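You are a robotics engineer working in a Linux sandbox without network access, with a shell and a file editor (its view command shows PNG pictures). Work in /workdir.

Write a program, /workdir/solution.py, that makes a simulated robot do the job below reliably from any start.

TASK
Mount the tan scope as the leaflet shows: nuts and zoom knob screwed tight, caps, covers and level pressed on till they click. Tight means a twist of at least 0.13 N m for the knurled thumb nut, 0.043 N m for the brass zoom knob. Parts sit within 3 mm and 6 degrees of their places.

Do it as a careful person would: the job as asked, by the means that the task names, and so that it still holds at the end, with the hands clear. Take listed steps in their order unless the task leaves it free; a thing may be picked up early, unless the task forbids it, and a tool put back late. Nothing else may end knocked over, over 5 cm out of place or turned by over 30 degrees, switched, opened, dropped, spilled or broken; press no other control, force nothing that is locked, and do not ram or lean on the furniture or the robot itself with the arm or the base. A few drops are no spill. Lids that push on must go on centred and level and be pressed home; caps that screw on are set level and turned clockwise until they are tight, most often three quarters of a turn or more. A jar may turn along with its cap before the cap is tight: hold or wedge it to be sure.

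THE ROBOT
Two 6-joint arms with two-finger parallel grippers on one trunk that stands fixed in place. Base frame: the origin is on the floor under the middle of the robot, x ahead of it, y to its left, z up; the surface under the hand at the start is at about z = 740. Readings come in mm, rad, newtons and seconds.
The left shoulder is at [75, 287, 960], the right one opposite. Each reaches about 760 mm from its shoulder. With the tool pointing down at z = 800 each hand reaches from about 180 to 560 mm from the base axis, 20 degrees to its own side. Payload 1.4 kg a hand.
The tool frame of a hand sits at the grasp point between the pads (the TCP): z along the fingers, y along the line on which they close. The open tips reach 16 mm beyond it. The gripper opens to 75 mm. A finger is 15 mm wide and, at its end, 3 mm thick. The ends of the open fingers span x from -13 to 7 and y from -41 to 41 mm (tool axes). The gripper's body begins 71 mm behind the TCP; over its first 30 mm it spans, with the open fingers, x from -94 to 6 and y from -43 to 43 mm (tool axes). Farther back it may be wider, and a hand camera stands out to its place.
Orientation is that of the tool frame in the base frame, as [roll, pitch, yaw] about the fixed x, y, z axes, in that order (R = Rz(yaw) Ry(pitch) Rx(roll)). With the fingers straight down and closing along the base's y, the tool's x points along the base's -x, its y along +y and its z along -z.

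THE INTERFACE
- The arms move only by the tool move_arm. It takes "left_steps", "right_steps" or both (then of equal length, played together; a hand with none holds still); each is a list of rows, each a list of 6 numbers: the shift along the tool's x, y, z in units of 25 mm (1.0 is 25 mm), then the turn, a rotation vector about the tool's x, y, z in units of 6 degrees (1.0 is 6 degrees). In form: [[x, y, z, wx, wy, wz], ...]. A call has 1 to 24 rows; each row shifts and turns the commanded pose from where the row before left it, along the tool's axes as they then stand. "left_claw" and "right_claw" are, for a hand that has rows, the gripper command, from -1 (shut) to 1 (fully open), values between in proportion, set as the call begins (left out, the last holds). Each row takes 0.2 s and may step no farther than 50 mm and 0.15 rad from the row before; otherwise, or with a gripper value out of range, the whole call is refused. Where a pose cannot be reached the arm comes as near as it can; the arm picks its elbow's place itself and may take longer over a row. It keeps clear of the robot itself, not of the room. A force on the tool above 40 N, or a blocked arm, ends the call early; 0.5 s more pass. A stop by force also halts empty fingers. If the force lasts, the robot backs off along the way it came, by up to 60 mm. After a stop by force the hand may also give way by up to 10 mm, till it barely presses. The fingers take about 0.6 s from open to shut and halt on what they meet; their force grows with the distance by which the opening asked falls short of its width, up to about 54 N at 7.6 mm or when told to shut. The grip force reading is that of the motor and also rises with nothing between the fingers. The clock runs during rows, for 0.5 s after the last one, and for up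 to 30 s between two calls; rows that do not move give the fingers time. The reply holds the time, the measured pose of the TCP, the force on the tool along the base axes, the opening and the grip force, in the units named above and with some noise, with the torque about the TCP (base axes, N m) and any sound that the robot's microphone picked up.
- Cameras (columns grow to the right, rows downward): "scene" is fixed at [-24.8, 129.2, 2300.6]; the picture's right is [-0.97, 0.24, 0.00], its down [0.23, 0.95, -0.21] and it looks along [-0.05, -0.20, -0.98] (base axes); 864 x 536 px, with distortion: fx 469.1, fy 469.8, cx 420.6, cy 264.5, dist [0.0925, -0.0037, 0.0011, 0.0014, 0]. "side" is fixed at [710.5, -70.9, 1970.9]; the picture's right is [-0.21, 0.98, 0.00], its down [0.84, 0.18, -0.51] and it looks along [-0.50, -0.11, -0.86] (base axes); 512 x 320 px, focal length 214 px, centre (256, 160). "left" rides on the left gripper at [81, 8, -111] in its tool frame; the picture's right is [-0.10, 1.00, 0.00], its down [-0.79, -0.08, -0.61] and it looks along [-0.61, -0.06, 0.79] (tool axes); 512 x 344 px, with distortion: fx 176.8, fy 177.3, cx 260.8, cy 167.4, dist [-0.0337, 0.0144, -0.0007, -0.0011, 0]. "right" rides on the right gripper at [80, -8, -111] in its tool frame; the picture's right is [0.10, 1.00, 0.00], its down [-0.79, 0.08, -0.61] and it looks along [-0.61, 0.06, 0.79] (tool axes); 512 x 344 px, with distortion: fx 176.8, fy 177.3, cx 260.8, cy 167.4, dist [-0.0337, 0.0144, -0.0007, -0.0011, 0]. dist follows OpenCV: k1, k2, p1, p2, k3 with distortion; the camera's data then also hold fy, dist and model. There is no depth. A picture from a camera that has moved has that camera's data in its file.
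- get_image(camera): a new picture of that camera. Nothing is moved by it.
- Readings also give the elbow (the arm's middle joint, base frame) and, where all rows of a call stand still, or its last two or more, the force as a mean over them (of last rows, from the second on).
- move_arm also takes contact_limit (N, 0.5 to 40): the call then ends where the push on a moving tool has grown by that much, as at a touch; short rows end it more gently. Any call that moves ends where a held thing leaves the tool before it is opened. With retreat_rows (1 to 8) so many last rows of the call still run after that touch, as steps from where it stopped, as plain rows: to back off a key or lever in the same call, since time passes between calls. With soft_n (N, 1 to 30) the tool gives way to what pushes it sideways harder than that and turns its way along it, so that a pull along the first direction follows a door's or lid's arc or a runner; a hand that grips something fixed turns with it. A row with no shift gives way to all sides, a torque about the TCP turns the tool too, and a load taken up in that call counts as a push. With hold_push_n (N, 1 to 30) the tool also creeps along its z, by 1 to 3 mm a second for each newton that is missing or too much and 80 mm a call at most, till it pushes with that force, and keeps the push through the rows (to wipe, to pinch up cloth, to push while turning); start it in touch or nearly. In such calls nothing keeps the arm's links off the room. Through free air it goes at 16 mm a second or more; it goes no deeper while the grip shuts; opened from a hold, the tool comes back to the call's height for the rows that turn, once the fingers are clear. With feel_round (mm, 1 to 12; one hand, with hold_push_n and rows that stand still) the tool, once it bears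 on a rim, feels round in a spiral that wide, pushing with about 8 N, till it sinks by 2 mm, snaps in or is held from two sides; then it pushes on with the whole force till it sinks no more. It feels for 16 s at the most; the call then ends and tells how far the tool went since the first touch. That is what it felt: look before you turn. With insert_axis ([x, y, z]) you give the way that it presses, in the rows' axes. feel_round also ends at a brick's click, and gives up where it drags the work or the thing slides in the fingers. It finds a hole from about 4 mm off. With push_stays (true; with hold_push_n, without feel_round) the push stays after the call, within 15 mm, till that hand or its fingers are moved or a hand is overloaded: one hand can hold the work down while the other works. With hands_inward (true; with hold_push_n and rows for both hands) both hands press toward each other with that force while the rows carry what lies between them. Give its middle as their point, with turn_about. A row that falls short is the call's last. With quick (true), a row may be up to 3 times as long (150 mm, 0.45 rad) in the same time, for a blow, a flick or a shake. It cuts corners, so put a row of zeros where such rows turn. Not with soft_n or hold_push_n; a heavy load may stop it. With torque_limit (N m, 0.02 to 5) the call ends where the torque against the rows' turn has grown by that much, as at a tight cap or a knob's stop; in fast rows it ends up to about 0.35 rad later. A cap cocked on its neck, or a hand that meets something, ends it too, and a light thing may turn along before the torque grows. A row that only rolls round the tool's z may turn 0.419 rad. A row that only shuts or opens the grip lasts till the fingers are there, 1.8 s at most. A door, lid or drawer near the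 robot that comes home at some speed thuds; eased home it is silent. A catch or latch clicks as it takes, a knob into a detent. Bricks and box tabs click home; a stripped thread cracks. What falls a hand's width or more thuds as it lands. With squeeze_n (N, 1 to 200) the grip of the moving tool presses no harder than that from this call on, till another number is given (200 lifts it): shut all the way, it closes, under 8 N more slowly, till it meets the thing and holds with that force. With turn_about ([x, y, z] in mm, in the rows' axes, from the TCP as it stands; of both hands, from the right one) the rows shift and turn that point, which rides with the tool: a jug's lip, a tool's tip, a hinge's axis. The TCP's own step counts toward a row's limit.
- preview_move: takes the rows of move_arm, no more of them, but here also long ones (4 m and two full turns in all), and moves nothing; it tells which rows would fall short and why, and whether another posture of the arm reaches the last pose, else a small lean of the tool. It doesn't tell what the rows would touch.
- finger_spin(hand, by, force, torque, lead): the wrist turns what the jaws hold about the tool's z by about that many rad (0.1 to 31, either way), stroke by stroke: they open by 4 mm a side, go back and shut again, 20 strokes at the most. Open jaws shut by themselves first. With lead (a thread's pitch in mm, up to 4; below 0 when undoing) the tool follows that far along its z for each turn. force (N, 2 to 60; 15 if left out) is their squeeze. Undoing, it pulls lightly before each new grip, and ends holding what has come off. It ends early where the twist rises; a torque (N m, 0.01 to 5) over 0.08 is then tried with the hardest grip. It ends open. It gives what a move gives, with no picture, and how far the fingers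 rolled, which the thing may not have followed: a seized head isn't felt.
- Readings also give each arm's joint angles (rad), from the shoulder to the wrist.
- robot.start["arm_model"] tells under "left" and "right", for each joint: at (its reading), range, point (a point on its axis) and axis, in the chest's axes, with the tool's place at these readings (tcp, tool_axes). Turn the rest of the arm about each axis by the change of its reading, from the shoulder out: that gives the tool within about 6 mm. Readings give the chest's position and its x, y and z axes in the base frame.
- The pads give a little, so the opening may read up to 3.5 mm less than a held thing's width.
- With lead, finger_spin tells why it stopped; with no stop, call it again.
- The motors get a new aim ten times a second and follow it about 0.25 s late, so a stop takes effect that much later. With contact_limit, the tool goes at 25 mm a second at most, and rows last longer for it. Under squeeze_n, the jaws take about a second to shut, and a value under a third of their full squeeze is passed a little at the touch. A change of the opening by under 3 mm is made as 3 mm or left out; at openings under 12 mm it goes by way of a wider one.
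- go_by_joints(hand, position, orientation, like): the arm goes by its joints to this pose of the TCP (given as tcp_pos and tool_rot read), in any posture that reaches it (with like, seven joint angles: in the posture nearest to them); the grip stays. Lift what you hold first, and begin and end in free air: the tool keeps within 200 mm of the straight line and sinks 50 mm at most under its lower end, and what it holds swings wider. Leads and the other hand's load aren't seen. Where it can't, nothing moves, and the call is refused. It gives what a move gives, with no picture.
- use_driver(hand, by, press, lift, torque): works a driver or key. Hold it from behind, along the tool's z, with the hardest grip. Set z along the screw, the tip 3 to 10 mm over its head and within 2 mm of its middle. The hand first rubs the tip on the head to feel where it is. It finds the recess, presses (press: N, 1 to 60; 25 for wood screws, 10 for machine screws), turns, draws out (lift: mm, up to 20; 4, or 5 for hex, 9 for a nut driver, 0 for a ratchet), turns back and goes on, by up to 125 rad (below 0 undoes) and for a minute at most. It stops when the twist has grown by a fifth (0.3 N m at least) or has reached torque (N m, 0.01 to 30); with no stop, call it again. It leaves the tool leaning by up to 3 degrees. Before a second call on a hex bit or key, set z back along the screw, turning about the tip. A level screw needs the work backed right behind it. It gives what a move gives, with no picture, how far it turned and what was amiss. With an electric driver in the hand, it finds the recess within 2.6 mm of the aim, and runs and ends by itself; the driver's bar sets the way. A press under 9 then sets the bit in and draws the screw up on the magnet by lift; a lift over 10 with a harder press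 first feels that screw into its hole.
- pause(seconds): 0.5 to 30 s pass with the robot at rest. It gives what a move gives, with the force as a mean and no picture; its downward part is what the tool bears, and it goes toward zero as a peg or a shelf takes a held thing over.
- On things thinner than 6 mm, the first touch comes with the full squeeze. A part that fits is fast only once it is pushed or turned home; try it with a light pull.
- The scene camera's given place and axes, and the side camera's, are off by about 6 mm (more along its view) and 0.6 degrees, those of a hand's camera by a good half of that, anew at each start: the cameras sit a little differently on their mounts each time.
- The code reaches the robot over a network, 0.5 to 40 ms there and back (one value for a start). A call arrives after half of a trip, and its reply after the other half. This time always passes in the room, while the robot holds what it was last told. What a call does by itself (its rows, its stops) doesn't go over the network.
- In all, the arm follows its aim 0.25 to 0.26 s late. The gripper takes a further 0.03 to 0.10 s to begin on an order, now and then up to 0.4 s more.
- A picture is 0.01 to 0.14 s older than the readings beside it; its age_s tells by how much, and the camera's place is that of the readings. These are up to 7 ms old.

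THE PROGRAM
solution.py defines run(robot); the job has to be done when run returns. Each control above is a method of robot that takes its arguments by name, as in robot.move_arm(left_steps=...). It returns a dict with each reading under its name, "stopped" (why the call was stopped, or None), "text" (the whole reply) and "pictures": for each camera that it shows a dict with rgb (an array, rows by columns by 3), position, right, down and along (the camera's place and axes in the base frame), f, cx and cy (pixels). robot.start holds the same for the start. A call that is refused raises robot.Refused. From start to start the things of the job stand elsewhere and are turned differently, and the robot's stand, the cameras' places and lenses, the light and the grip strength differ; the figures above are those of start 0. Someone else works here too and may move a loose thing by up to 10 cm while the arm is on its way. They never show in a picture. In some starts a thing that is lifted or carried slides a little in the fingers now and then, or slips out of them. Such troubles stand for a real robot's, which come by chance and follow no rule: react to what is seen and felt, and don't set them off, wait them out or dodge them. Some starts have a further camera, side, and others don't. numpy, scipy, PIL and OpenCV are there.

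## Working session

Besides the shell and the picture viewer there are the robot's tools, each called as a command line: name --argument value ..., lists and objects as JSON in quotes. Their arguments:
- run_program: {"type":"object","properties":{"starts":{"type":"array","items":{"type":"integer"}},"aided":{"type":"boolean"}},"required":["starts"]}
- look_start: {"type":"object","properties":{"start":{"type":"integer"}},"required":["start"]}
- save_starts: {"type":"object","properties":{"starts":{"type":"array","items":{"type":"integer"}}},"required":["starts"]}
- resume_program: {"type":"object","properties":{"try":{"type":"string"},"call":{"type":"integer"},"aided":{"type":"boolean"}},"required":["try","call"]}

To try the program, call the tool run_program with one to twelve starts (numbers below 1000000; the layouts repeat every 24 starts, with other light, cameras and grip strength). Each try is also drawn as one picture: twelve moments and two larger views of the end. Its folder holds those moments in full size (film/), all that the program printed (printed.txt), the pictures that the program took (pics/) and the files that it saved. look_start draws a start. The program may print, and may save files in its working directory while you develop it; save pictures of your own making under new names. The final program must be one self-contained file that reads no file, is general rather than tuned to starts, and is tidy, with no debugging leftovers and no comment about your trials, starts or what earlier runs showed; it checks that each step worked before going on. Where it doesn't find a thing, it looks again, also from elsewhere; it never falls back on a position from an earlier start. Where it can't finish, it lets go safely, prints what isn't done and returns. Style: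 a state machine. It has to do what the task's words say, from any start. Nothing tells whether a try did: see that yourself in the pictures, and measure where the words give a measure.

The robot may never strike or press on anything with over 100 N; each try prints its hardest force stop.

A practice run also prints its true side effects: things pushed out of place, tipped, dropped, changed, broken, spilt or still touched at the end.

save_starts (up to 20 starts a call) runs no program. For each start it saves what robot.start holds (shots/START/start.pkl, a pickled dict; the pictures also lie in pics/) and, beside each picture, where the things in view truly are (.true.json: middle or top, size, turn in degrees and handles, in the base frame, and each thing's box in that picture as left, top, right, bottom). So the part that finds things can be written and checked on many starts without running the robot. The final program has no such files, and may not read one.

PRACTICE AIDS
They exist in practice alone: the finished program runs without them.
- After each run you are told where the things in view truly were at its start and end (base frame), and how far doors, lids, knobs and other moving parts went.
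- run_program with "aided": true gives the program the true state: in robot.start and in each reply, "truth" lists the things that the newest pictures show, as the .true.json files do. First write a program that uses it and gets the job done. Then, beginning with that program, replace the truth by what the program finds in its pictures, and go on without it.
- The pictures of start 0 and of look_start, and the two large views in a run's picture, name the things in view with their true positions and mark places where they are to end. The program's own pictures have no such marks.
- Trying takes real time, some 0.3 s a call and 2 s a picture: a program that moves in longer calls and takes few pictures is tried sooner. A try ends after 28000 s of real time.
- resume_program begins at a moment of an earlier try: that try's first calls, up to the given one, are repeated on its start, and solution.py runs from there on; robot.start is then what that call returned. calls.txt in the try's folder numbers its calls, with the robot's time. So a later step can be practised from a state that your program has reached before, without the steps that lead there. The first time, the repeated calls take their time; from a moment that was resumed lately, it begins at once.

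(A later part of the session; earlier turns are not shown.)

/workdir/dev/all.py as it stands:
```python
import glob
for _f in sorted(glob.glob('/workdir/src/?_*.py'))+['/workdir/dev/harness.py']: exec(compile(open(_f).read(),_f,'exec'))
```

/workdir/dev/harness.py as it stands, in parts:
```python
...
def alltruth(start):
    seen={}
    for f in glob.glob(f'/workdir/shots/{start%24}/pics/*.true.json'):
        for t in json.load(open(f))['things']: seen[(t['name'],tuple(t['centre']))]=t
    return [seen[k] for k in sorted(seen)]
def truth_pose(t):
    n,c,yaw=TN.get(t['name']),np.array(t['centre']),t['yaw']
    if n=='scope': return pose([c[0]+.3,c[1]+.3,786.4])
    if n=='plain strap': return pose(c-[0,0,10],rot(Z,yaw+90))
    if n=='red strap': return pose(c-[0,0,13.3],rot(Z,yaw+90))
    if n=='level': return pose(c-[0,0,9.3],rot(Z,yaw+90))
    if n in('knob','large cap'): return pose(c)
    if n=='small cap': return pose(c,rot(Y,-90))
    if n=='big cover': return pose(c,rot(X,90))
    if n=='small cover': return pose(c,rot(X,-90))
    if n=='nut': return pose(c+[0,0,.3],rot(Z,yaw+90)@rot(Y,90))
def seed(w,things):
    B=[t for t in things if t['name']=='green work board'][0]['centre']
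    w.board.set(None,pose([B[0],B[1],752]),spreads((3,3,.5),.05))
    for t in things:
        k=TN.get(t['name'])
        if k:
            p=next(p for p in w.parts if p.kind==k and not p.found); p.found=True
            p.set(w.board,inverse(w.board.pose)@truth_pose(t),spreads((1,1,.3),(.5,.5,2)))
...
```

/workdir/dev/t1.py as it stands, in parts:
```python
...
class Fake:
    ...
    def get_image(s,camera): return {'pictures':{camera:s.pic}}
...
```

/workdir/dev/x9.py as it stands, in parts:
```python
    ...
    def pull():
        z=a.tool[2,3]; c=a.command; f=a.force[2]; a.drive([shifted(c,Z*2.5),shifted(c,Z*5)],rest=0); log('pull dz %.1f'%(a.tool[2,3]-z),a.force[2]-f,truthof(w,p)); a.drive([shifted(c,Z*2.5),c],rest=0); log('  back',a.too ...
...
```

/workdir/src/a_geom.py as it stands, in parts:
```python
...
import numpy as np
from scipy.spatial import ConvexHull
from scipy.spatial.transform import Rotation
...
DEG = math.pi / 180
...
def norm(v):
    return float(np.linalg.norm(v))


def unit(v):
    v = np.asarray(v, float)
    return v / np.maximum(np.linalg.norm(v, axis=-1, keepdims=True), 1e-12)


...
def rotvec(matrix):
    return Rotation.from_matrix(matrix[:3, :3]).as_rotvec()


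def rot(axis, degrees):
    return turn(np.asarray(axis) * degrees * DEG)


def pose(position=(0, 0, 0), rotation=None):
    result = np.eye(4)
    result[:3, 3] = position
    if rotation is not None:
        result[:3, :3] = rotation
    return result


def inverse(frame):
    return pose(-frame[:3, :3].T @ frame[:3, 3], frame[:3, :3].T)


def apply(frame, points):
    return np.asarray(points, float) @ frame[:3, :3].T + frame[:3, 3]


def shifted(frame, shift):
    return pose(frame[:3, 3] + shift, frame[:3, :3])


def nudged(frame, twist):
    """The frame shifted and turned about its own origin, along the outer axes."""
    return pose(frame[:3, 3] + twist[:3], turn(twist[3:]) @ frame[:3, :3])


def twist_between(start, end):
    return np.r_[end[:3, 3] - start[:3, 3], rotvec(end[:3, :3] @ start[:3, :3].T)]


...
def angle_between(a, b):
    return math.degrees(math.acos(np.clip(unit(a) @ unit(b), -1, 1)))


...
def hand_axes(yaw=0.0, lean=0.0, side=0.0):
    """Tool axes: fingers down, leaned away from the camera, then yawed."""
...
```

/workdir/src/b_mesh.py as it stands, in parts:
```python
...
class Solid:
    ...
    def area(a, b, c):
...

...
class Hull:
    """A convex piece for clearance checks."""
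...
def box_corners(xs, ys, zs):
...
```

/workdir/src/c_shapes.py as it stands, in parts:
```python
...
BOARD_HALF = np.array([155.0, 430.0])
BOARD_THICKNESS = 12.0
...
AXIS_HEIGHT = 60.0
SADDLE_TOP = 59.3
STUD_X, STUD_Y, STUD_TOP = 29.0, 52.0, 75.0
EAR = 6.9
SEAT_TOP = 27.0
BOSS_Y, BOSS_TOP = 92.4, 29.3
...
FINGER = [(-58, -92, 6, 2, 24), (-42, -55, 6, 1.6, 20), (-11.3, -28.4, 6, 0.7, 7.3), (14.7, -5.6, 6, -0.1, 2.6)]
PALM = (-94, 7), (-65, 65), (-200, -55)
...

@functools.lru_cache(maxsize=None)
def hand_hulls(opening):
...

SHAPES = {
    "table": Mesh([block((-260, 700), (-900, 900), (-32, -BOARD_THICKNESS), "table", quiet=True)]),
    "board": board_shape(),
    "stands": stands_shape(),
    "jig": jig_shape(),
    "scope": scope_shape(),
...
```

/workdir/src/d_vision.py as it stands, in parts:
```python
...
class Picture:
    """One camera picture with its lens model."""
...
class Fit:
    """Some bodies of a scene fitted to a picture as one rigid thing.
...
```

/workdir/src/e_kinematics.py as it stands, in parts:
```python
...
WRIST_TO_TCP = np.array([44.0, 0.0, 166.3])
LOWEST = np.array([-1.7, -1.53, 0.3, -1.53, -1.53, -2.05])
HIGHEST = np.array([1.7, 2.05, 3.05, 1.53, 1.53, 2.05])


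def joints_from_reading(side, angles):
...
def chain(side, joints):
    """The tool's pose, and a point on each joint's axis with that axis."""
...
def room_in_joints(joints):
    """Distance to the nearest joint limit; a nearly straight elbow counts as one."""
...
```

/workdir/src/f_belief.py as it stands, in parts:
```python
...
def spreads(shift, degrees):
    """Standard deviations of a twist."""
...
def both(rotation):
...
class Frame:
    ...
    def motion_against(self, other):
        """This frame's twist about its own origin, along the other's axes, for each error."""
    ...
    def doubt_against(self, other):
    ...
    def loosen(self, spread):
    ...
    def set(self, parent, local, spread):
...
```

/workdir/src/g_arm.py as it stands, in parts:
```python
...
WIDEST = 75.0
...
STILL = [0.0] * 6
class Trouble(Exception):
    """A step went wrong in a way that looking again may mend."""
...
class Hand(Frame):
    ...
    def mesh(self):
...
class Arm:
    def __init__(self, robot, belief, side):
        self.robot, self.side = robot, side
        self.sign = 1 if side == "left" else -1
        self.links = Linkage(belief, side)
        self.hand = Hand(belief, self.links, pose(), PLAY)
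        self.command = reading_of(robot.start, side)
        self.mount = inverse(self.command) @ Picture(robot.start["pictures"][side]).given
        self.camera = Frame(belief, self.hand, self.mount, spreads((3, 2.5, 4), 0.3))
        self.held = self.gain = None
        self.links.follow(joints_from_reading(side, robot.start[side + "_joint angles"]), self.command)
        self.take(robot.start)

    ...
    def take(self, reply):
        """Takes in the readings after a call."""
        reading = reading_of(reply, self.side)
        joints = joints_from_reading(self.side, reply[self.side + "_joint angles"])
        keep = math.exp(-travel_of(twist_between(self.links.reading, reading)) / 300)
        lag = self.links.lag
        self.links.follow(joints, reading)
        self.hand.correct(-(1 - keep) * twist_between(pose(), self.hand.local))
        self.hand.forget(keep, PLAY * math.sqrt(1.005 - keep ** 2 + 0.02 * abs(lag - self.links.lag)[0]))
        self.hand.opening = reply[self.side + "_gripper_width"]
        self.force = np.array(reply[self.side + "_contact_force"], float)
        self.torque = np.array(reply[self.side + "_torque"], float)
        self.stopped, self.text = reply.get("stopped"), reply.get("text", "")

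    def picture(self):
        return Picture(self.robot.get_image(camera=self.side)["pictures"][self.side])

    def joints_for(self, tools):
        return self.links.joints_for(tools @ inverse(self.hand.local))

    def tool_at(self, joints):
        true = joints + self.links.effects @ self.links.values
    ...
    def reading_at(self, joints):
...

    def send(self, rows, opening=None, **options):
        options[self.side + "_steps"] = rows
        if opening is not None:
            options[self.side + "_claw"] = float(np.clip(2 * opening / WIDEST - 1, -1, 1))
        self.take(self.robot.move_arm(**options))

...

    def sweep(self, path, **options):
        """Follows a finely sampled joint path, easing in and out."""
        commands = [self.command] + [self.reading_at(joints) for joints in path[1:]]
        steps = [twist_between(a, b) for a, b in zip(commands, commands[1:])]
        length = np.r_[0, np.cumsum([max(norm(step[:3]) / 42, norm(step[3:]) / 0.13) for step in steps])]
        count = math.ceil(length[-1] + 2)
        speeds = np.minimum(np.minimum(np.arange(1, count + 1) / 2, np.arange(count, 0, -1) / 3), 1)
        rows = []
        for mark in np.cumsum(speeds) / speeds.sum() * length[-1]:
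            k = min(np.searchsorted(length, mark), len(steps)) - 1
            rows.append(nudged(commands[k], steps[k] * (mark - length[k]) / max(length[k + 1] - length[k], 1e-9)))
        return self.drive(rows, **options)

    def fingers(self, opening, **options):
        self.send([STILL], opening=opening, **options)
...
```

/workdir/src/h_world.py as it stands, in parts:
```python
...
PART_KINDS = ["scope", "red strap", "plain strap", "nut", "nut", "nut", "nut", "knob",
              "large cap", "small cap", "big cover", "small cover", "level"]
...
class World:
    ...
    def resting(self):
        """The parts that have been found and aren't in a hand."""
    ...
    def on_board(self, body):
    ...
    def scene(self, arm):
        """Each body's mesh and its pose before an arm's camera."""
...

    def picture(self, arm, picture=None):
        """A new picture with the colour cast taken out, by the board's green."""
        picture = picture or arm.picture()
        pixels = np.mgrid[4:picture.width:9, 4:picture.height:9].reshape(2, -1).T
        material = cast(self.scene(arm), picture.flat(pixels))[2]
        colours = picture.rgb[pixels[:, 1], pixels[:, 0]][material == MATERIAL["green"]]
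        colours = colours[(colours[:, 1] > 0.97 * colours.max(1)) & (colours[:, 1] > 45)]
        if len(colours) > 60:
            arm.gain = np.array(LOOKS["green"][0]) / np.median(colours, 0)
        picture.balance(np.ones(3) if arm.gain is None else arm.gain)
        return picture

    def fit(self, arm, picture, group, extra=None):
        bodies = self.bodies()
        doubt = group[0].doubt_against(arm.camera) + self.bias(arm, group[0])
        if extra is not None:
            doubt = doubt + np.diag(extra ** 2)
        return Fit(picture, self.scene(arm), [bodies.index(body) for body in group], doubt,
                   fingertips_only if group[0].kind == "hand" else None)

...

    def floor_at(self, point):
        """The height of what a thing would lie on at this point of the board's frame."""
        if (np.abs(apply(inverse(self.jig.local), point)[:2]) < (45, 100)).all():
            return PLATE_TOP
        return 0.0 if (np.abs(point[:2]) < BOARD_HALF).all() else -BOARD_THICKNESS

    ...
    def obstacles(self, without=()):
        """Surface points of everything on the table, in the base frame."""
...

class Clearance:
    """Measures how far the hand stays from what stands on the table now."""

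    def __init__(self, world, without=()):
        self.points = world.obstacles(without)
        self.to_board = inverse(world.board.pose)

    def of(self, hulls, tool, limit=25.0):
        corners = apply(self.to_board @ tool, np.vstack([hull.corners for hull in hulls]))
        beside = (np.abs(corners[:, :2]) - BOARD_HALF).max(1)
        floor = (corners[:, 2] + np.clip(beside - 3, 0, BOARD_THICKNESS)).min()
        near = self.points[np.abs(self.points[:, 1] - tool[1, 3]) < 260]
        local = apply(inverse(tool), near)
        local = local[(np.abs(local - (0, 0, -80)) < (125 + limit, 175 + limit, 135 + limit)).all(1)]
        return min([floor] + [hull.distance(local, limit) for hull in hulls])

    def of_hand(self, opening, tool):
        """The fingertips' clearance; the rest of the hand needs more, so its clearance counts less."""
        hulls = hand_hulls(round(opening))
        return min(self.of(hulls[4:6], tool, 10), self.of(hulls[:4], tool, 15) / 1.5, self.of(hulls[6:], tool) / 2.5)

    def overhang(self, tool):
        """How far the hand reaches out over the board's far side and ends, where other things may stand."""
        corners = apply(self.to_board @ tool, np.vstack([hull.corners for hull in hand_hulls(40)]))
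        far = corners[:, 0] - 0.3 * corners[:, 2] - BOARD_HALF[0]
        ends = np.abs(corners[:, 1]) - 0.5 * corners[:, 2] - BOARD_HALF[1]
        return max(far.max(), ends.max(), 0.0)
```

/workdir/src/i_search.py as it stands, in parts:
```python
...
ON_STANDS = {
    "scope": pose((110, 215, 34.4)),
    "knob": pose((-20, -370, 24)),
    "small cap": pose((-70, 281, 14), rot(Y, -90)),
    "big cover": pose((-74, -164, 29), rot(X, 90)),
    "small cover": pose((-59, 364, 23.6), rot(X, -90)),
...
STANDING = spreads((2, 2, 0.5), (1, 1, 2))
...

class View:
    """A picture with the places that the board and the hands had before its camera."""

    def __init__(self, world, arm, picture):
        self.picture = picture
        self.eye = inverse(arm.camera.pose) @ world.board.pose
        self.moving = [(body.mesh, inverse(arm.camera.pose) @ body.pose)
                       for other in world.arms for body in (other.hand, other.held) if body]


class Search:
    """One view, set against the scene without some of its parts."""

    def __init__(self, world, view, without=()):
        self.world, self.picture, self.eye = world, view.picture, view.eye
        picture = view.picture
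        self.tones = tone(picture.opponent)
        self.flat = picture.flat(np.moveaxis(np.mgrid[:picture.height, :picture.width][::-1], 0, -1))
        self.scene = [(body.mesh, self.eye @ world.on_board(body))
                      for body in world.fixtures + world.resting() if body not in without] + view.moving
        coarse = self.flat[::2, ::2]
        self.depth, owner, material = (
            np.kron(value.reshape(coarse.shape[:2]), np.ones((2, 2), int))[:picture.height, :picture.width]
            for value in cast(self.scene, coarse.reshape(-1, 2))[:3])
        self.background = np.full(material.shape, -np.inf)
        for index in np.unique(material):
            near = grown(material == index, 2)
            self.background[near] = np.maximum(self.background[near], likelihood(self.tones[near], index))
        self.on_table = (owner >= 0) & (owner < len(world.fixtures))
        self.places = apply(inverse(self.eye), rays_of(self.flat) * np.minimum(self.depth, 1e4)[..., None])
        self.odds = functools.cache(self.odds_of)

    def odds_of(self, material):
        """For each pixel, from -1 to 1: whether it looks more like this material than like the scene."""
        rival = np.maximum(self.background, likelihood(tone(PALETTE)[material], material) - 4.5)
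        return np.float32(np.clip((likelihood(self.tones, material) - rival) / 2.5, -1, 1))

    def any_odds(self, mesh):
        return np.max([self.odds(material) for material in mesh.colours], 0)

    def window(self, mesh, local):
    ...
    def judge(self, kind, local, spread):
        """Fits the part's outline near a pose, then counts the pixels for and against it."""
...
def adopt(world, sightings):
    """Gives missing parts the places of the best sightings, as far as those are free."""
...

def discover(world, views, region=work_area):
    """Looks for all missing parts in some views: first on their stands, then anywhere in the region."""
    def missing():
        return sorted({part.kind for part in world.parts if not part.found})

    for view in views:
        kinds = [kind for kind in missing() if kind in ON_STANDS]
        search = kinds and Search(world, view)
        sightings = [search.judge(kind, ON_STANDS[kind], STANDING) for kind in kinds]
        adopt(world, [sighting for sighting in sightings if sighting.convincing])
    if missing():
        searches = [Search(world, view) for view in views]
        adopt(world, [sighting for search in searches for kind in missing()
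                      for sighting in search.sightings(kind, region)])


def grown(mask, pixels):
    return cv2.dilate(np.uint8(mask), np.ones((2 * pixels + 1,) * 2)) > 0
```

```bash
cd /workdir; python3 - <<'E'
s=open('src/c_shapes.py').read()
a=s.index("@functools.lru_cache(maxsize=None)"); b=s.index("SHAPES = {")
s=s[:a]+'''# How many times more room than a fingertip each of the hand's hulls should have.
HULL_MARGINS = np.array([1.5, 1.5, 1.5, 1.5, 1, 1, 2.5, 2.5, 2.5, 2.5])


@functools.lru_cache(maxsize=None)
def hand_hulls(narrow, wide):
    """The room that the fingers sweep between two openings; the palm, the wrist and the camera on its stalk."""
    rings = [box_corners((a, b), (narrow / 2 + c, wide / 2 + d), [z]) for z, a, b, c, d in FINGER]
    fingers = [Hull(np.vstack(pair) * (1, side, 1)) for pair in zip(rings, rings[1:]) for side in (1, -1)]
    camera = [(x, y, z) for x, z in ((70, -118), (93, -100), (110, -123), (87, -142)) for y in (-26, 26)]
    return fingers + [Hull(box_corners(PALM[0], PALM[1], (-100, -55))),
                      Hull(box_corners((-100, 12), (-56, 56), (-215, -100))),
                      Hull(camera), Hull(box_corners((0, 85), (-22, 22), (-150, -108)))]


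'''+s[b:]
open('src/c_shapes.py','w').write(s)

s=open('src/e_kinematics.py').read()
s=s.replace('''HIGHEST = np.array([1.7, 2.05, 3.05, 1.53, 1.53, 2.05])
''','''HIGHEST = np.array([1.7, 2.05, 3.05, 1.53, 1.53, 2.05])
STIFFNESS = 1000 * np.array([290.0, 290.0, 200.0, 16.0, 15.0, 8.0])  # N mm for each radian
''')
open('src/e_kinematics.py','w').write(s)

s=open('src/g_arm.py').read()
s=s.replace('''        self.held = self.gain = None
''','''        self.held = self.gain = None
        self.trim, self.heard = np.zeros(6), []
''')
a=s.index("        self.force = np.array("); b=s.index("    def joints_for")
s=s[:a]+'''        self.stopped, self.text = reply.get("stopped"), reply.get("text", "")
        self.heard += [line for line in self.text.splitlines() if line.startswith("heard")]

    def picture(self):
        reply = self.robot.get_image(camera=self.side)
        self.take(reply)
        return Picture(reply["pictures"][self.side])

'''+s[b:]
a=s.index("    def send(self"); b=s.index("    def sweep(self")
s=s[:a]+'''    def command_for(self, tool, force=(0, 0, 0)):
        """The command under which the soft joints hold the tool at a pose while it pushes with a force."""
        joints = self.joints_for(tool)
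        _, points, axes = chain(self.side, joints)
        bend = np.cross(axes, tool[:3, 3] - points) @ force / STIFFNESS
        return nudged(self.reading_at(joints + bend), self.trim)

    def send(self, rows, opening=None, **options):
        options[self.side + "_steps"] = rows
        if opening is not None:
            options[self.side + "_claw"] = float(np.clip(2 * opening / WIDEST - 1, -1, 1))
        self.take(self.robot.move_arm(**options))

    def drive(self, commands, rest=0, step=45.0, **options):
        """Takes the commanded pose through these poses, a row or more each; False if the move was stopped."""
        rows = []
        for command in commands:
            start, twist = self.command, twist_between(self.command, command)
            count = math.ceil(max(norm(twist[:3]) / step, norm(twist[3:]) / (0.4 if "quick" in options else 0.14), 0.1))
            for share in np.arange(1, count + 1) / count:
                move = inverse(self.command) @ nudged(start, share * twist)
                rows.append(np.r_[move[:3, 3] / 25, rotvec(move) / (6 * DEG)].tolist())
                self.command = nudged(start, share * twist)
        rows += [STILL] * rest
        for part in np.array_split(rows, math.ceil(len(rows) / 24)):
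            self.send(part.tolist(), **options)
            if self.stopped or "short" in self.text:
                self.command = self.links.reading
                return False
        return True

    def glide(self, tool, step=10.0, gain=1.0, **options):
        """Moves the tool straight to a pose, 'step' millimetres a row at most."""
        twist = gain * twist_between(self.links.reading, self.reading_at(self.joints_for(tool)))
        count = max(math.ceil(norm(twist[:3]) / step), math.ceil(norm(twist[3:]) / (step / 100)), 1)
        return self.drive([nudged(self.command, twist * k / count) for k in range(1, count + 1)], **options)

    def miss(self, tool):
        twist = twist_between(self.tool, tool)
        return math.hypot(norm(twist[:3]), 25 * norm(twist[3:]))

    def settle(self, tool, within=1.0, tries=4):
        """The joints stick and slip, so the last millimetre takes several cautious steps."""
        for _ in range(tries):
            miss = self.miss(tool)
            if miss < within:
                break
            self.glide(tool, 6.0, max(0.55, 1 - 1 / miss))
        self.trim = twist_between(self.links.reading, self.command)
        return self.miss(tool)

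'''+s[b:]
s=s.replace('''        return self.drive(rows, **options)

    def fingers''','''        arrived = self.drive(rows, rest=1, **options)
        # After a stop the command is known only roughly, and every rest in free air tells a little about it.
        self.command = nudged(self.command, 0.25 * twist_between(self.command, self.links.reading))
        return arrived

    def fingers''')
open('src/g_arm.py','w').write(s)

s=open('src/h_world.py').read()
a=s.index("    def fit(self, arm"); b=s.index("    def floor_at")
s=s[:a]+'''    def fit(self, arm, picture, group, jolt=None):
        """Fits bodies to a picture as one; a jolt is further doubt of the first, along its parent's axes."""
        bodies, body = self.bodies(), group[0]
        doubt = body.doubt_against(arm.camera) + self.bias(arm, body)
        if jolt is not None:
            axes = both(arm.camera.pose).T @ both(body.parent.pose if body.parent else np.eye(4))
            doubt = doubt + axes @ np.diag(jolt ** 2) @ axes.T
        return Fit(picture, self.scene(arm), [bodies.index(member) for member in group], doubt,
                   fingertips_only if body.kind == "hand" else None)

    def bias(self, arm, body):
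        """The covariance of what a fit gets wrong however long the outline is."""
        place = apply(inverse(arm.camera.pose), body.pose[:3, 3])
        sight, distance = unit(place), norm(place)
        size = 2 * body.mesh.radius * 177 / distance
        result = np.diag(spreads(0.05 + distance / 1000, 0.1 + 8 / body.mesh.radius) ** 2)
        result[:3, :3] += np.outer(sight, sight) * (distance * (0.002 + 0.35 / size)) ** 2
        return result

    def learn(self, arm, body, fit, extra=None):
        bias = self.bias(arm, body) + (0 if extra is None else np.diag(extra ** 2))
        soften = np.linalg.inv(np.eye(6) + fit.information @ bias)
        self.belief.learn(body.motion_against(arm.camera), soften @ fit.information, soften @ fit.pull)

    def jolt_of(self, body):
        """How far a body may have been moved unnoticed."""
        if body is self.board:
            return spreads((4, 4, 0.1), (0.02, 0.02, 0.6))
        if body is self.jig:
            return spreads((4, 4, 0.1), (0.05, 0.05, 3))
        if isinstance(body.parent, Hand):
            return spreads((2.5, 0.3, 2.5), (1, 8, 1))
        return spreads((2.5, 2.5, 1.5), (3, 3, 5))

    def look(self, arm, watch=(), picture=None):
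        """Takes a picture and corrects the belief by it. Watched bodies may have been jolted."""
        picture = self.picture(arm, picture)
        if np.trace(self.board.doubt_against(arm.camera)[3:, 3:]) > (1.2 * DEG) ** 2:
            standing = [part for part in self.resting() if part.parent is self.board]
            fit = self.fit(arm, picture, [self.board, self.stands, self.jig] + standing)
            if fit.share > 0.2:
                self.learn(arm, self.board, fit, spreads(1.0, 0.3))
        fits = {}
        for body in [self.jig, self.board, self.stands] + self.resting() + [arm.held or arm.hand]:
            fit = self.fit(arm, picture, [body])
            if fit.share < 0.62 and fit.amount > 15 and body in (self.jig, self.board, arm.held, *watch):
                wide = self.fit(arm, picture, [body], self.jolt_of(body))
                if wide.amount > 15 and wide.share > max(1.2 * fit.share + 0.05, 0.35):
                    body.loosen(self.jolt_of(body))
                    fit = wide
            if fit.share > 0.25 and fit.amount > 10:
                self.learn(arm, body, fit)
            fits[body] = fit
        return View(self, arm, picture, fits)

'''+s[b:]
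a=s.index("class Clearance:")
s=s[:a]+'''class View:
    """A picture with each body's fit, and the places that the board and the hands had before its camera."""

    def __init__(self, world, arm, picture, fits):
        self.picture, self.fits = picture, fits
        self.eye = inverse(arm.camera.pose) @ world.board.pose
        self.moving = [(body.mesh, inverse(arm.camera.pose) @ body.pose)
                       for other in world.arms for body in (other.hand, other.held) if body]
        self.sightings = {}


class Clearance:
    """Measures how far the hand stays from what stands on the table now."""

    def __init__(self, world, without=()):
        self.points = world.obstacles(without)
        self.to_board = inverse(world.board.pose)

    def gaps(self, hulls, tool, limits):
        """Each hull's distance from the table and the things on it, up to its limit."""
        near = self.points[np.abs(self.points[:, 1] - tool[1, 3]) < 260]
        local = apply(inverse(tool), near)
        local = local[(np.abs(local - (0, 0, -80)) < (150, 200, 160)).all(1)]
        gaps = []
        for hull, limit in zip(hulls, np.broadcast_to(limits, len(hulls))):
            corners = apply(self.to_board @ tool, hull.corners)
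            beside = (np.abs(corners[:, :2]) - BOARD_HALF).max(1)
            gaps.append(min((corners[:, 2] + np.clip(beside - 3, 0, BOARD_THICKNESS)).min(), hull.distance(local, limit)))
        return np.array(gaps)

    def of(self, hulls, tool):
        return self.gaps(hulls, tool, 25.0).min()

    def of_hand(self, hulls, tool):
        """The fingertips' clearance; the rest of the hand needs more, so its clearance counts less."""
        return (self.gaps(hulls, tool, 8 * HULL_MARGINS) / HULL_MARGINS).min()

    def overhang(self, tool):
        """How far the hand reaches out over the board's far side and ends, where other things may stand."""
        corners = apply(self.to_board @ tool, np.vstack([hull.corners for hull in hand_hulls(40, 40)]))
        far = corners[:, 0] - 0.3 * corners[:, 2] - BOARD_HALF[0]
        ends = np.abs(corners[:, 1]) - 0.5 * corners[:, 2] - BOARD_HALF[1]
        return max(far.max(), ends.max(), 0.0)


'''
s=s.replace("    def picture(self, arm, picture=None):","    def picture(self, arm, picture):")
open('src/h_world.py','w').write(s)

s=open('src/i_search.py').read()
a=s.index("class View:"); b=s.index("class Search:")
s=s[:a]+s[b:]
a=s.index("def discover("); b=s.index("def grown")
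s=s[:a]+'''def discover(world, views, parts):
    """Looks for these parts afresh in some views: first on their stands, then anywhere in the work area."""
    def missing():
        return sorted({part.kind for part in parts if not part.found})

    for part in parts:
        part.found = part.found and part.kind in ON_STANDS
    for view in views:
        kinds = [kind for kind in missing() if kind in ON_STANDS]
        search = kinds and not view.sightings and Search(world, view)
        sightings = [search.judge(kind, ON_STANDS[kind], STANDING) for kind in kinds if search]
        adopt(world, [sighting for sighting in sightings if sighting.convincing])
    for view in views:
        kinds = [kind for kind in missing() if kind not in view.sightings]
        search = kinds and Search(world, view)
        view.sightings.update({kind: search.sightings(kind, work_area) for kind in kinds})
    adopt(world, [sighting for view in views for kind in missing() for sighting in view.sightings[kind]])
    return not missing()


def confirm(world, view, part):
    """Whether a close view shows the part as it is believed to lie. If not, the part takes
    the place that fits better, or counts as lost."""
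    search, local = Search(world, view, [part]), world.on_board(part)
    here = search.judge(part.kind, local, spreads(0.7, 1.5))
    reach = 0.6 * part.mesh.radius + 8 if here.convincing else 150
    rivals = search.sightings(part.kind, lambda place: norm((place - here.middle)[:2]) < reach + 25)
    rivals = [rival for rival in rivals if norm(rival.middle - here.middle) < reach]
    if here.convincing and all(rival.merit < 1.12 * here.merit for rival in rivals):
        return True
    part.found = False
    adopt(world, rivals)
    return False


'''+s[b:]
open('src/i_search.py','w').write(s)
E
cat > src/j_plan.py <<'E'
# ---------------------------------------------------------------------------
# Planning: routes through free air, and grips that suit both ends of a move
# ---------------------------------------------------------------------------

BACK_OFF = 30.0


def joint_path(corners):
    """A finely sampled path along joint-space corners, with the corners rounded."""
    path = [corners[0]]
    for start, end in zip(corners, corners[1:]):
        count = math.ceil(np.abs(end - start) @ (500, 450, 350, 250, 150, 100) / 25)
        path += [start + (end - start) * k / count for k in range(1, count + 1)]
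    path = np.array(path)
    for _ in range(3):
        path[1:-1] = (path[:-2] + 2 * path[1:-1] + path[2:]) / 4
    return path


def route(world, arm, goal, opening):
    """The lowest joint path to a tool pose that keeps the hand and its load clear."""
    hulls = list(hand_hulls(*sorted((round(opening), round(arm.hand.opening)))))
    if arm.held:
        hulls.append(Hull(apply(arm.held.local, arm.held.mesh.vertices)))
    corners = np.vstack([hull.corners for hull in hulls])
    clearance = Clearance(world)
    ends = [(arm.links.joints, arm.tool), (arm.joints_for(goal), goal)]
    gaps = [clearance.of(hulls, tool) for _, tool in ends]

    def rise(joints, tool, height):
        lift = height - apply(clearance.to_board @ tool, corners)[:, 2].min()
        lifts = np.linspace(0, max(lift, 0), math.ceil(max(lift, 0) / 20) + 1)[1:]
        return [joints] + [np.clip(arm.joints_for(shifted(tool, Z * step)), LOWEST + 0.04, HIGHEST - 0.04)
                           for step in lifts]

    def lack(joints):
        tool = arm.tool_at(joints)
        need = min([22] + [gap - 3 + 0.1 * norm(tool[:3, 3] - end[:3, 3]) for gap, (_, end) in zip(gaps, ends)])
        return need - clearance.of(hulls, tool)

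    lacks = []
    for height in (-50, 60, 100, 130, 160, 200, 250):
        path = joint_path(rise(*ends[0], height) + rise(*ends[1], height)[::-1])
        lacks.append((max([0] + [lack(joints) for joints in path[1:-1]]), height, path))
        if lacks[-1][0] <= 0:
            break
    worst, _, path = min(lacks, key=lambda option: option[:2])
    if worst > 6:
        raise Trouble("no free way for the %s hand" % arm.side)
    return path


def reach_cost(arm, tools):
    """Grows towards the joints' limits; infinite out of reach and on the other arm's side."""
    room = room_in_joints(arm.joints_for(tools))
    wrists = tools[:, :3, 3] - tools[:, :3, :3] @ WRIST_TO_TCP
    own_side = np.minimum(tools[:, 1, 3] * arm.sign, wrists[:, 1] * arm.sign) > -230
    return np.where((room > 0.03) & own_side, 0.12 / np.maximum(room, 0.03), np.inf)


def vantage(world, target, distance):
    """An arm and a tool pose from which its camera sees a point from above, past the fingers."""
    yaws, leans = np.mgrid[-60:61:15, -15:41:5].reshape(2, -1)
    options = []
    for arm in world.arms:
        aim = pose(-arm.mount[:3, 3] - distance * (rot(Y, -17) @ Z))
        tools = np.array([pose(target, hand_axes(yaw, lean)) @ aim for yaw, lean in zip(yaws, leans)])
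        costs = reach_cost(arm, tools) + np.abs(yaws) / 40 + np.abs(leans + 5) / 15 - arm.sign * target[1] / 200
        options += [(cost, arm, tool) for cost, tool in zip(costs, tools) if np.isfinite(cost)]
    clearance = Clearance(world)
    for _, arm, tool in sorted(options, key=lambda option: option[0])[:20]:
        if clearance.of(hand_hulls(75, 75), tool) > 20:
            return arm, tool
    return None, None


class Grip:
    """A tool pose in a part's frame, with the part's width between the pads about a point of it."""

    def __init__(self, local, point, width, cost=0.0, play=13.0):
        self.local, self.point, self.width, self.cost = local, np.array(point, float), width, cost
        self.opening = min(width + play, WIDEST)
        self.hulls = hand_hulls(width, self.opening)

    def fits(self, mesh):
        """Whether only the pads touch the part."""
        points = apply(inverse(self.local), mesh.cloud)
        return all(hull.distance(points, 8) > 3 * margin - 3.7 for hull, margin in zip(self.hulls, HULL_MARGINS))


def grip_at(point, closing, approach, width, depth, **details):
    """The point lies between the pads, 'depth' beyond the TCP."""
    axes = np.array([np.cross(closing, approach), closing, approach]).T
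    return Grip(pose(np.asarray(point) - axes @ (-1, 0, depth), axes), point, width, **details)


class Stance:
    """One way for a hand to be at a part: the part's frame, the tool's pose, and what it costs."""

    def __init__(self, frame, tool, cost):
        self.frame, self.tool, self.cost = frame, tool, cost


class Site:
    """A place where a part is taken or left: its equally good frames there, and the way up from them."""

    def __init__(self, clearance, frames, way_up=BACK_OFF * Z):
        self.clearance, self.frames, self.way_up = clearance, frames, way_up
        self.options = functools.cache(self.options_of)
        self.stance = functools.cache(self.stance_of)

    def tools(self, grip):
        """The part's frames, the tool's poses and their costs. The fingers should close level."""
        tools = self.frames @ grip.local
        return self.frames, tools, 8 * np.abs(tools[:, 2, 1])

    def passages(self, tools):
        """The other poses that the tool has to take here."""
        raised = tools.copy()
        raised[..., :3, 3] += self.way_up
        return [tools @ pose((0, 0, -BACK_OFF)), raised]

    def options_of(self, arm, grip):
        """As 'tools', with the cost of reaching them added."""
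        frames, tools, costs = self.tools(grip)
        reach = reach_cost(arm, np.concatenate([tools] + self.passages(tools)))
        return frames, tools, costs + reach.reshape(-1, len(tools)).max(0)

    def least(self, arm, grip):
        return self.options(arm, grip)[2].min()

    def stance_of(self, arm, grip):
        """The cheapest stance that is clear of everything, or None."""
        frames, tools, costs = self.options(arm, grip)
        best, bound = None, 20.0
        for index in np.argsort(costs):
            if costs[index] >= bound - 0.2:
                break
            gap = self.clearance.of_hand(grip.hulls, tools[index])
            for tool in self.passages(tools[index]):
                gap = min(gap, self.clearance.of_hand(grip.hulls, tool)) if gap > 1 else gap
            if gap > 1:
                cost = costs[index] + max(10 / gap - 1.5, 0) + self.clearance.overhang(tools[index]) / 25
                if cost < bound:
                    best, bound = Stance(frames[index], tools[index], cost), cost
        return best


class Source(Site):
    """Where a part lies. A light one may be taken askew, and rights itself between the pads."""

    def __init__(self, clearance, part):
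        super().__init__(clearance, part.pose @ part.mesh.spins)
        self.slants = [0] if part.mesh.round or part.kind == "scope" else [0, 7, -7, 14, -14, 21, -21]

    def tools(self, grip):
        frames, tools, costs = super().tools(grip)
        if len(self.slants) == 1:
            return frames, tools, costs
        slanted = []
        for slant, (frame, tool) in itertools.product(self.slants, zip(frames, tools)):
            point = apply(frame, grip.point)
            slanted.append(pose(point, rot(unit(np.cross(tool[:3, 1], Z)), slant)) @ pose(-point) @ tool)
        count = len(self.slants)
        return (np.tile(frames, (count, 1, 1)), np.array(slanted),
                np.tile(costs, count) + np.repeat(np.abs(self.slants) / 6, len(frames)))


class Seat(Site):
    """Where a step's part is to go."""

    def __init__(self, clearance, step, seat):
        super().__init__(clearance, seat @ SHAPES[step.kind].spins, (step.entry + 15) * seat[:3, 2])
        self.step, self.seat = step, seat

    def tools(self, grip):
        drops = np.repeat(self.step.drops, len(self.frames))
        frames = np.tile(self.frames, (len(self.step.drops), 1, 1))
        tools = frames @ grip.local
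        tools[:, :3, 3] += np.outer(drops, self.seat[:3, 2])
        lever = math.hypot(*grip.local[:2, 2]) if self.step.snaps else 0
        return frames, tools, (drops - drops[0]) / 5 + lever

    def passages(self, tools):
        twist = self.seat @ pose(rotation=rot(Z, -self.step.twist)) @ inverse(self.seat)
        return super().passages(tools) + ([twist @ tools] if self.step.twist else [])


def free_sites(world, part, clearance):
    """Ways to lay a part down again on some roomy spots of the board."""
    spots = np.mgrid[-120:91:15, -330:331:15, 0:1].reshape(3, -1).T
    places = apply(world.board.pose, spots)
    room = KDTree(clearance.points[:, :2]).query(places[:, :2])[0] - part.mesh.radius
    scores = np.minimum(room, 45) - np.abs(places[:, 0] - 360) / 12 - np.abs(np.abs(places[:, 1]) - 170) / 15
    chosen = []
    for index in np.argsort(-scores):
        if len(chosen) < 3 and room[index] > 15 and all(norm(spots[index] - spot) > 130 for spot in chosen):
            chosen.append(spots[index])
    sites = []
    for spot, rest in itertools.product(chosen, part.mesh.rests):
        upright = abs(rest[2, 2]) > 0.999
        if (upright and part.kind not in ("nut", "knob")) or (abs(rest[2, 2]) < 0.04 and part.mesh.round):
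            middle = apply(rest, part.mesh.centre) * (1, 1, 0)
            for yaw in range(0, 360 // len(part.mesh.spins) if upright else 360, 30):
                frame = world.board.pose @ pose(spot, rot(Z, yaw)) @ pose(-middle) @ rest
                sites.append(Site(clearance, frame @ part.mesh.spins))
    return sites


class Move:
    """An arm takes a part with one grip at one site and leaves it at another."""

    def __init__(self, arm, grip, start, end):
        self.arm, self.grip, self.site = arm, grip, end
        self.take, self.leave = start.stance(arm, grip), start.stance(arm, grip) and end.stance(arm, grip)
        self.cost = grip.cost + self.take.cost + self.leave.cost if self.leave else math.inf


def plan_move(ways, start, end, bound=30.0):
    """The cheapest move by any of these (arm, grip) pairs, or None."""
    best = None
    leasts = [grip.cost + start.least(arm, grip) + end.least(arm, grip) for arm, grip in ways]
    for index in np.argsort(leasts):
        if leasts[index] >= bound - 0.2:
            break
        move = Move(*ways[index], start, end)
        if move.cost < bound:
            best, bound = move, move.cost
    return best


def plan_detour(ways, start, stops, end, bound):
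    """The first of the two moves by way of the best of the stops, at the cost of both, or None."""
    def handy(site):
        usable = [way for way in ways if site.stance(*way)]
        return sorted(usable, key=lambda way: way[1].cost + site.stance(*way).cost)[:24]

    def least(usable, site, stop):
        return min([math.inf] + [grip.cost + site.stance(arm, grip).cost + stop.least(arm, grip) for arm, grip in usable])

    takes, gives, best = handy(start), handy(end), None
    leasts = [least(takes, start, stop) + least(gives, end, stop) for stop in stops]
    for index in np.argsort(leasts)[:20]:
        first = leasts[index] < bound - 0.5 and plan_move(takes, start, stops[index], bound)
        second = first and plan_move(gives, stops[index], end, bound - first.cost)
        if second:
            first.cost += second.cost
            best, bound = first, first.cost
    return best


E
sed -i 's/^from scipy.spatial import ConvexHull$/from scipy.spatial import ConvexHull, KDTree/' src/a_geom.py
cat > src/k_kit.py <<'E'
# ---------------------------------------------------------------------------
# The leaflet's steps, and the grips that suit each part
# ---------------------------------------------------------------------------

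PITCH = 0.8


class Thread:
    """loose: how far above its seat the part stands before it is turned; top and width: of its head;
    snug and firm: the twists in N m that end the running down and the tightening."""

    def __init__(self, loose, top, width, snug, firm):
        self.loose, self.top, self.width, self.snug, self.firm = loose, top, width, snug, firm


class Step:
    """A part's seat in its host's frame. Above the seat, the part meets the host's rim at 'entry'
    and is surely in below 'inside'. It is let go at one of the 'drops'. A thread too short to
    be felt is tried by a 'twist' and a pull."""

    def __init__(self, name, kind, host, seat, entry, inside, drops=(0.0,), snaps=False, thread=None, twist=0):
        self.name, self.kind, self.host, self.seat = name, kind, host, seat
        self.entry, self.inside, self.snaps, self.thread, self.twist = entry, inside, snaps, thread, twist
        self.drops = (thread.loose,) if thread else drops


NUT_THREAD = Thread(loose=4.7, top=14.5, width=20.4, snug=0.1, firm=0.27)
KNOB_THREAD = Thread(loose=4.0, top=17.0, width=14.0, snug=0.04, firm=0.085)
STEPS = [
    Step("scope", "scope", "jig", pose((0, 0, AXIS_HEIGHT)), 20, 3),
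    Step("red strap", "red strap", "jig", pose((0, -STUD_Y, SADDLE_TOP)), 15.7, 12.5, drops=(4, 7, 10)),
    Step("plain strap", "plain strap", "jig", pose((0, STUD_Y, SADDLE_TOP)), 15.7, 12.5, drops=(4, 7, 10)),
    *(Step("%s %s nut" % (side, end), "nut", "jig", pose((x, y, SADDLE_TOP + EAR + 14.2)), 9.2, 7, thread=NUT_THREAD)
      for side, x in (("far", STUD_X), ("near", -STUD_X)) for end, y in (("right", -STUD_Y), ("left", STUD_Y))),
    Step("zoom knob", "knob", "scope", pose((0, BOSS_Y, 40)), 6.3, 9, thread=KNOB_THREAD, twist=50),
    Step("large cap", "large cap", "scope", pose((0, 0, 28.7)), 13.8, 9.5, snaps=True),
    Step("small cap", "small cap", "scope", pose((-28.7, 0, 0), rot(Y, -90)), 12, 8, snaps=True),
    Step("big cover", "big cover", "scope", pose((0, -159, 0), rot(X, 90)), 13, 9, snaps=True),
    Step("small cover", "small cover", "scope", pose((0, 159, 0), rot(X, -90)), 13, 9, snaps=True),
    Step("level", "level", "red strap", pose((0, 0, SEAT_TOP - 8)), 8, 5, snaps=True),
]


def leaned(point, closing, width, leans, depths=(9, 11.5), cost=0.0, lean_cost=0.02):
    """Grips from above the part, leaned about the closing line, with the camera on either side."""
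    return [grip_at(point, sign * closing, rot(closing, lean) @ -Z, width, depth,
                    cost=cost + lean_cost * abs(lean) + 0.3 * (depth - depths[0]))
            for lean in leans for sign in (1, -1) for depth in depths]


def round_grips(height, width, length, depths=(9, 11)):
    """Grips across a round part at some height of it, and grips from end to end."""
    across = leaned((0, 0, height), Y, width, range(0, 181, 10), depths, lean_cost=0)
    rim = (-max(width / 2 - 7, 0), 0, 0)
    return across + [grip_at(rim, sign * Z, X, length, depths[-1], cost=2.0) for sign in (1, -1)]


@functools.cache
def grips_of(kind):
    slight, steep = range(0, 51, 10), range(0, 91, 15)
    ends = leaned((0, 0, 4.5), X, 71.6, steep, (9, 12), cost=5)
    grips = {
        "scope": lambda: leaned((-6, 0, 0), X, 48.4, range(-40, 41, 10), (9,)) + [
            grip for angle in (0, 45, 90, 135)
            for grip in leaned((0, 0, 27), rot(Z, angle) @ X, 22, range(-30, 31, 10), (9,), cost=4)],
        "red strap": lambda: (leaned((0, 0, 22), Y, 19.6, slight) + leaned((0, 0, 24.5), X, 21.6, steep, (10, 12), cost=1)
                              + ends),
        "plain strap": lambda: leaned((0, 0, 17.5), Y, 19.6, slight, (8,)) + ends,
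        "level": lambda: (leaned((0, 0, 15), Y, 15.2, slight, (10, 12)) + leaned((0, 0, 14), X, 29.2, steep, (10, 12))),
        "nut": lambda: round_grips(8.7, 20.4, 29),
        "knob": lambda: round_grips(10, 14, 34, (9, 12)),
        "large cap": lambda: round_grips(2.5, 33.8, 20),
        "small cap": lambda: round_grips(2.5, 28, 19.4),
        "big cover": lambda: round_grips(1, 58, 17.4, (8,)),
        "small cover": lambda: round_grips(1, 47.2, 17.4, (8,)),
    }[kind]()
    return [grip for grip in grips if grip.fits(SHAPES[kind])]


E
cat > dev/t6.py <<'E'
exec(open('/workdir/dev/all.py').read())
class Fake:
    def __init__(s,start): s.start=pickle.load(open(f'/workdir/shots/{start}/start.pkl','rb'))
if len(sys.argv)<2: print({k:len(grips_of(k)) for k in set(PART_KINDS)})
for st in map(int,sys.argv[1:]):
    w=World(Fake(st)); seed(w,alltruth(st)); out=[]; t=time.time(); done=[]
    for step in STEPS:
        p=[p for p in w.parts if p.kind==step.kind and p not in done][0]; done.append(p)
        host=w.jig if step.host=='jig' else w.part(step.host); seat=host.pose@step.seat; r=''
        for f in range(2 if p.kind=='nut' else 1):
            cl=Clearance(w,[p]); ways=[(a,g) for a in w.arms for g in grips_of(p.kind)]; A,B=Source(cl,p),Seat(cl,step,seat)
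            m=plan_move(ways,A,B)
            r+='%s%.0f/%d'%(m.arm.side[0].upper(),m.cost,angle_between(m.leave.tool[:3,2],-Z)) if m else '--'
            if not m or m.cost>9:
                d=plan_detour(ways,A,free_sites(w,p,cl),B,m.cost-5 if m else 40); r+='(%.0f)'%d.cost if d else '(-)'
            p.local=p.local@pose(rotation=rot(X,180))
        out.append(p.kind[:2]+':'+r); p.local=inverse(w.board.pose)@seat
    print(st,w.board.pose[:2,3].astype(int),' '.join(out),'%.0fs'%(time.time()-t),flush=True)
E
python3 - <<'E'
s=open('/workdir/dev/harness.py').read()
s=s.replace('''    if n=='plain strap': return''','''    if n in('plain strap','red strap','level') and t['tilt']>60: return pose(c,rot(Z,yaw+90)@rot(X,90))@pose(-SHAPES[n].centre)
    if n=='large cap' and t['tilt']>60: return pose(c,rot(Z,yaw)@rot(X,90))
    if n=='plain strap': return''')
open('/workdir/dev/harness.py','w').write(s)
E
export OMP_NUM_THREADS=1; python3 dev/t6.py; (python3 dev/t6.py $(seq 0 11) > /tmp/a.txt 2>&1 &  python3 dev/t6.py $(seq 12 23) > /tmp/b.txt 2>&1; wait); cat /tmp/a.txt /tmp/b.txt
```

```text
{'big cover': 40, 'small cover': 40, 'nut': 78, 'level': 52, 'red strap': 77, 'small cap': 78, 'knob': 78, 'plain strap': 40, 'scope': 60, 'large cap': 78}
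Still running in the background as job /tmp/bash_jobs.1000/5368be78f82a (pid 3817).
```

```bash
cat /tmp/a.txt /tmp/b.txt; ps aux | grep t6 | head -3
```

```text
0 [430 -80] sc:L5/29 re:--(-) pl:R7/19 nu:R8/39--(6) nu:--(6)--(6) nu:R3/59--(9) nu:--(7)--(7) kn:R0/49 la:R1/0 sm:L6/30 bi:R3/41 sm:L3/59 le:R6/0 88s
1 [430 -80] sc:L5/29 re:R2/0 pl:R5/0 nu:R4/80R2/59 nu:R5/39R6/80 nu:L2/80--(6) nu:R6/80--(7) kn:R0/49 la:L2/19 sm:L6/30 bi:R3/41 sm:L3/59 le:R10/9(-) 45s
2 [430 -30] sc:L2/9 re:R6/19 pl:R8/19 nu:R2/59--(6) nu:L5/40--(9) nu:R1/80R2/80 nu:R4/80R2/70 kn:R1/50 la:L1/0 sm:L6/30 bi:R3/35 sm:L4/40 le:R2/0 46s
3 [430  70] sc:L1/0 re:R2/19 pl:R9/50 nu:R2/59--(5) nu:R2/70--(5) nu:R2/70R2/80 nu:R10/70(-)--(14) kn:R1/50 la:L1/0 sm:L6/30 bi:R4/56 sm:L4/19 le:R4/9 50s
4 [430 -30] sc:L2/9 re:R1/9 pl:R4/9 nu:L9/70R8/70 nu:R2/59--(6) nu:--(6)R2/80 nu:--(8)R3/59 kn:R1/50 la:L1/0 sm:L6/30 bi:R3/35 sm:L4/40 le:--(-) 65s
5 [430 -30] sc:L2/9 re:R1/9 pl:R5/19 nu:--(5)R8/80 nu:--(6)--(5) nu:--(15)--(18) nu:R3/80R6/80 kn:R1/50 la:L1/0 sm:L6/30 bi:R3/35 sm:L4/40 le:R2/0 62s
6 [ 430 -130] sc:L6/29 re:R1/9 pl:R6/9 nu:R2/50--(7) nu:--(6)R3/80 nu:R3/59--(5) nu:R3/80R1/80 kn:R0/49 la:R2/9 sm:R6/40 bi:R3/41 sm:L3/70 le:R2/0 60s
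7 [380 -80] sc:L1/9 re:R1/0 pl:R5/0 nu:R2/59R7/70 nu:--(7)R3/80 nu:R2/70R4/80 nu:R2/70R5/80 kn:R0/39 la:L1/0 sm:L6/30 bi:R3/35 sm:L3/50 le:R4/0 27s
8 [380  70] sc:L1/0 re:R2/14 pl:L4/19 nu:R7/70R6/70 nu:R3/80R6/70 nu:R2/80--(6) nu:--(9)L7/70 kn:R1/50 la:L1/0 sm:L6/30 bi:R4/43 sm:L4/19 le:R2/0 33s
9 [380 -30] sc:L1/9 re:R1/0 pl:--(-) nu:--(5)R4/80 nu:R2/50--(9) nu:R2/59R6/80 nu:R4/80R8/80 kn:R0/39 la:L1/0 sm:L6/30 bi:R3/35 sm:L4/40 le:R3/0 46s
12 [430  20] sc:L1/9 re:R2/9 pl:--(-) nu:R2/50--(6) nu:R2/59R3/70 nu:--(-)R2/80 nu:R2/70R2/80 kn:R1/50 la:L1/0 sm:L6/30 bi:R4/41 sm:L4/40 le:R8/19 36s
13 [430  70] sc:L1/0 re:R2/19 pl:L3/0 nu:--(5)R4/80 nu:R2/59R3/80 nu:--(12)R4/59 nu:R6/80R8/80 kn:R1/50 la:L1/0 sm:L6/30 bi:R4/56 sm:L4/19 le:L10/9(-) 35s
14 [ 380 -130] sc:L5/29 re:R1/0 pl:R5/9 nu:--(5)L3/70 nu:R12/80(-)--(-) nu:R4/80R6/80 nu:--(-)--(-) kn:R0/49 la:R1/0 sm:R6/30 bi:R3/41 sm:L3/59 le:R6/9 47s
15 [ 430 -130] sc:L6/29 re:R1/0 pl:R12/0(-) nu:R2/59R2/59 nu:--(6)--(6) nu:R9/70--(6) nu:--(-)--(-) kn:R0/49 la:L6/80 sm:R6/40 bi:R3/41 sm:L3/70 le:--(-) 46s
16 [430 -80] sc:L5/29 re:R3/19 pl:R5/0 nu:R3/70R3/70 nu:R2/70R5/39 nu:L6/80--(8) nu:R2/80R1/80 kn:R0/49 la:L2/9 sm:L6/30 bi:R3/41 sm:L3/59 le:R3/0 29s
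17 [480 -30] sc:L6/29 re:R2/14 pl:R6/19 nu:R2/59R12/80(6) nu:R6/39R3/80 nu:R3/70R2/80 nu:--(6)--(6) kn:R1/49 la:--(8) sm:L6/30 bi:R3/41 sm:L3/59 le:R4/9 57s
18 [430 -80] sc:L5/29 re:--(-) pl:R6/9 nu:R4/80R2/59 nu:--(5)R5/39 nu:R2/70R3/80 nu:R2/70--(6) kn:R0/49 la:L2/9 sm:L6/30 bi:R3/41 sm:L3/59 le:R13/9(3) 39s
19 [430  20] sc:L1/9 re:R2/9 pl:R4/19 nu:L2/59L7/80 nu:R6/40R5/70 nu:--(6)R8/80 nu:R11/70(-)--(10) kn:R1/50 la:L1/0 sm:L6/30 bi:R4/41 sm:L4/40 le:R5/0 29s
20 [430 -30] sc:L2/9 re:R2/9 pl:L8/19 nu:R11/80(5)R2/59 nu:R8/39R7/80 nu:R4/80--(7) nu:R6/70--(8) kn:R1/50 la:L8/70 sm:L6/30 bi:R3/35 sm:L4/40 le:R2/0 49s
21 [480  20] sc:L5/29 re:R2/19 pl:R6/39 nu:R2/59--(6) nu:R7/40--(6) nu:R2/70--(8) nu:R4/59--(9) kn:R1/50 la:L1/0 sm:L6/30 bi:R4/41 sm:L4/50 le:R5/9 49s
22 [430  70] sc:L1/0 re:R3/39 pl:L7/39 nu:R7/80L6/70 nu:R2/59--(6) nu:R9/80(-)R3/70 nu:R6/49--(7) kn:R1/50 la:L4/19 sm:L6/30 bi:R4/56 sm:L4/19 le:R8/19 38s
23 [430 -80] sc:L5/29 re:R2/9 pl:R5/9 nu:--(7)R2/59 nu:--(13)R2/70 nu:--(7)R3/59 nu:R6/80R5/80 kn:R0/49 la:R1/0 sm:L6/30 bi:R3/41 sm:L3/59 le:R2/0 53s
agent     3950  0.0  0.0   4320  2648 ?        S    11:09   0:00 grep t6
```

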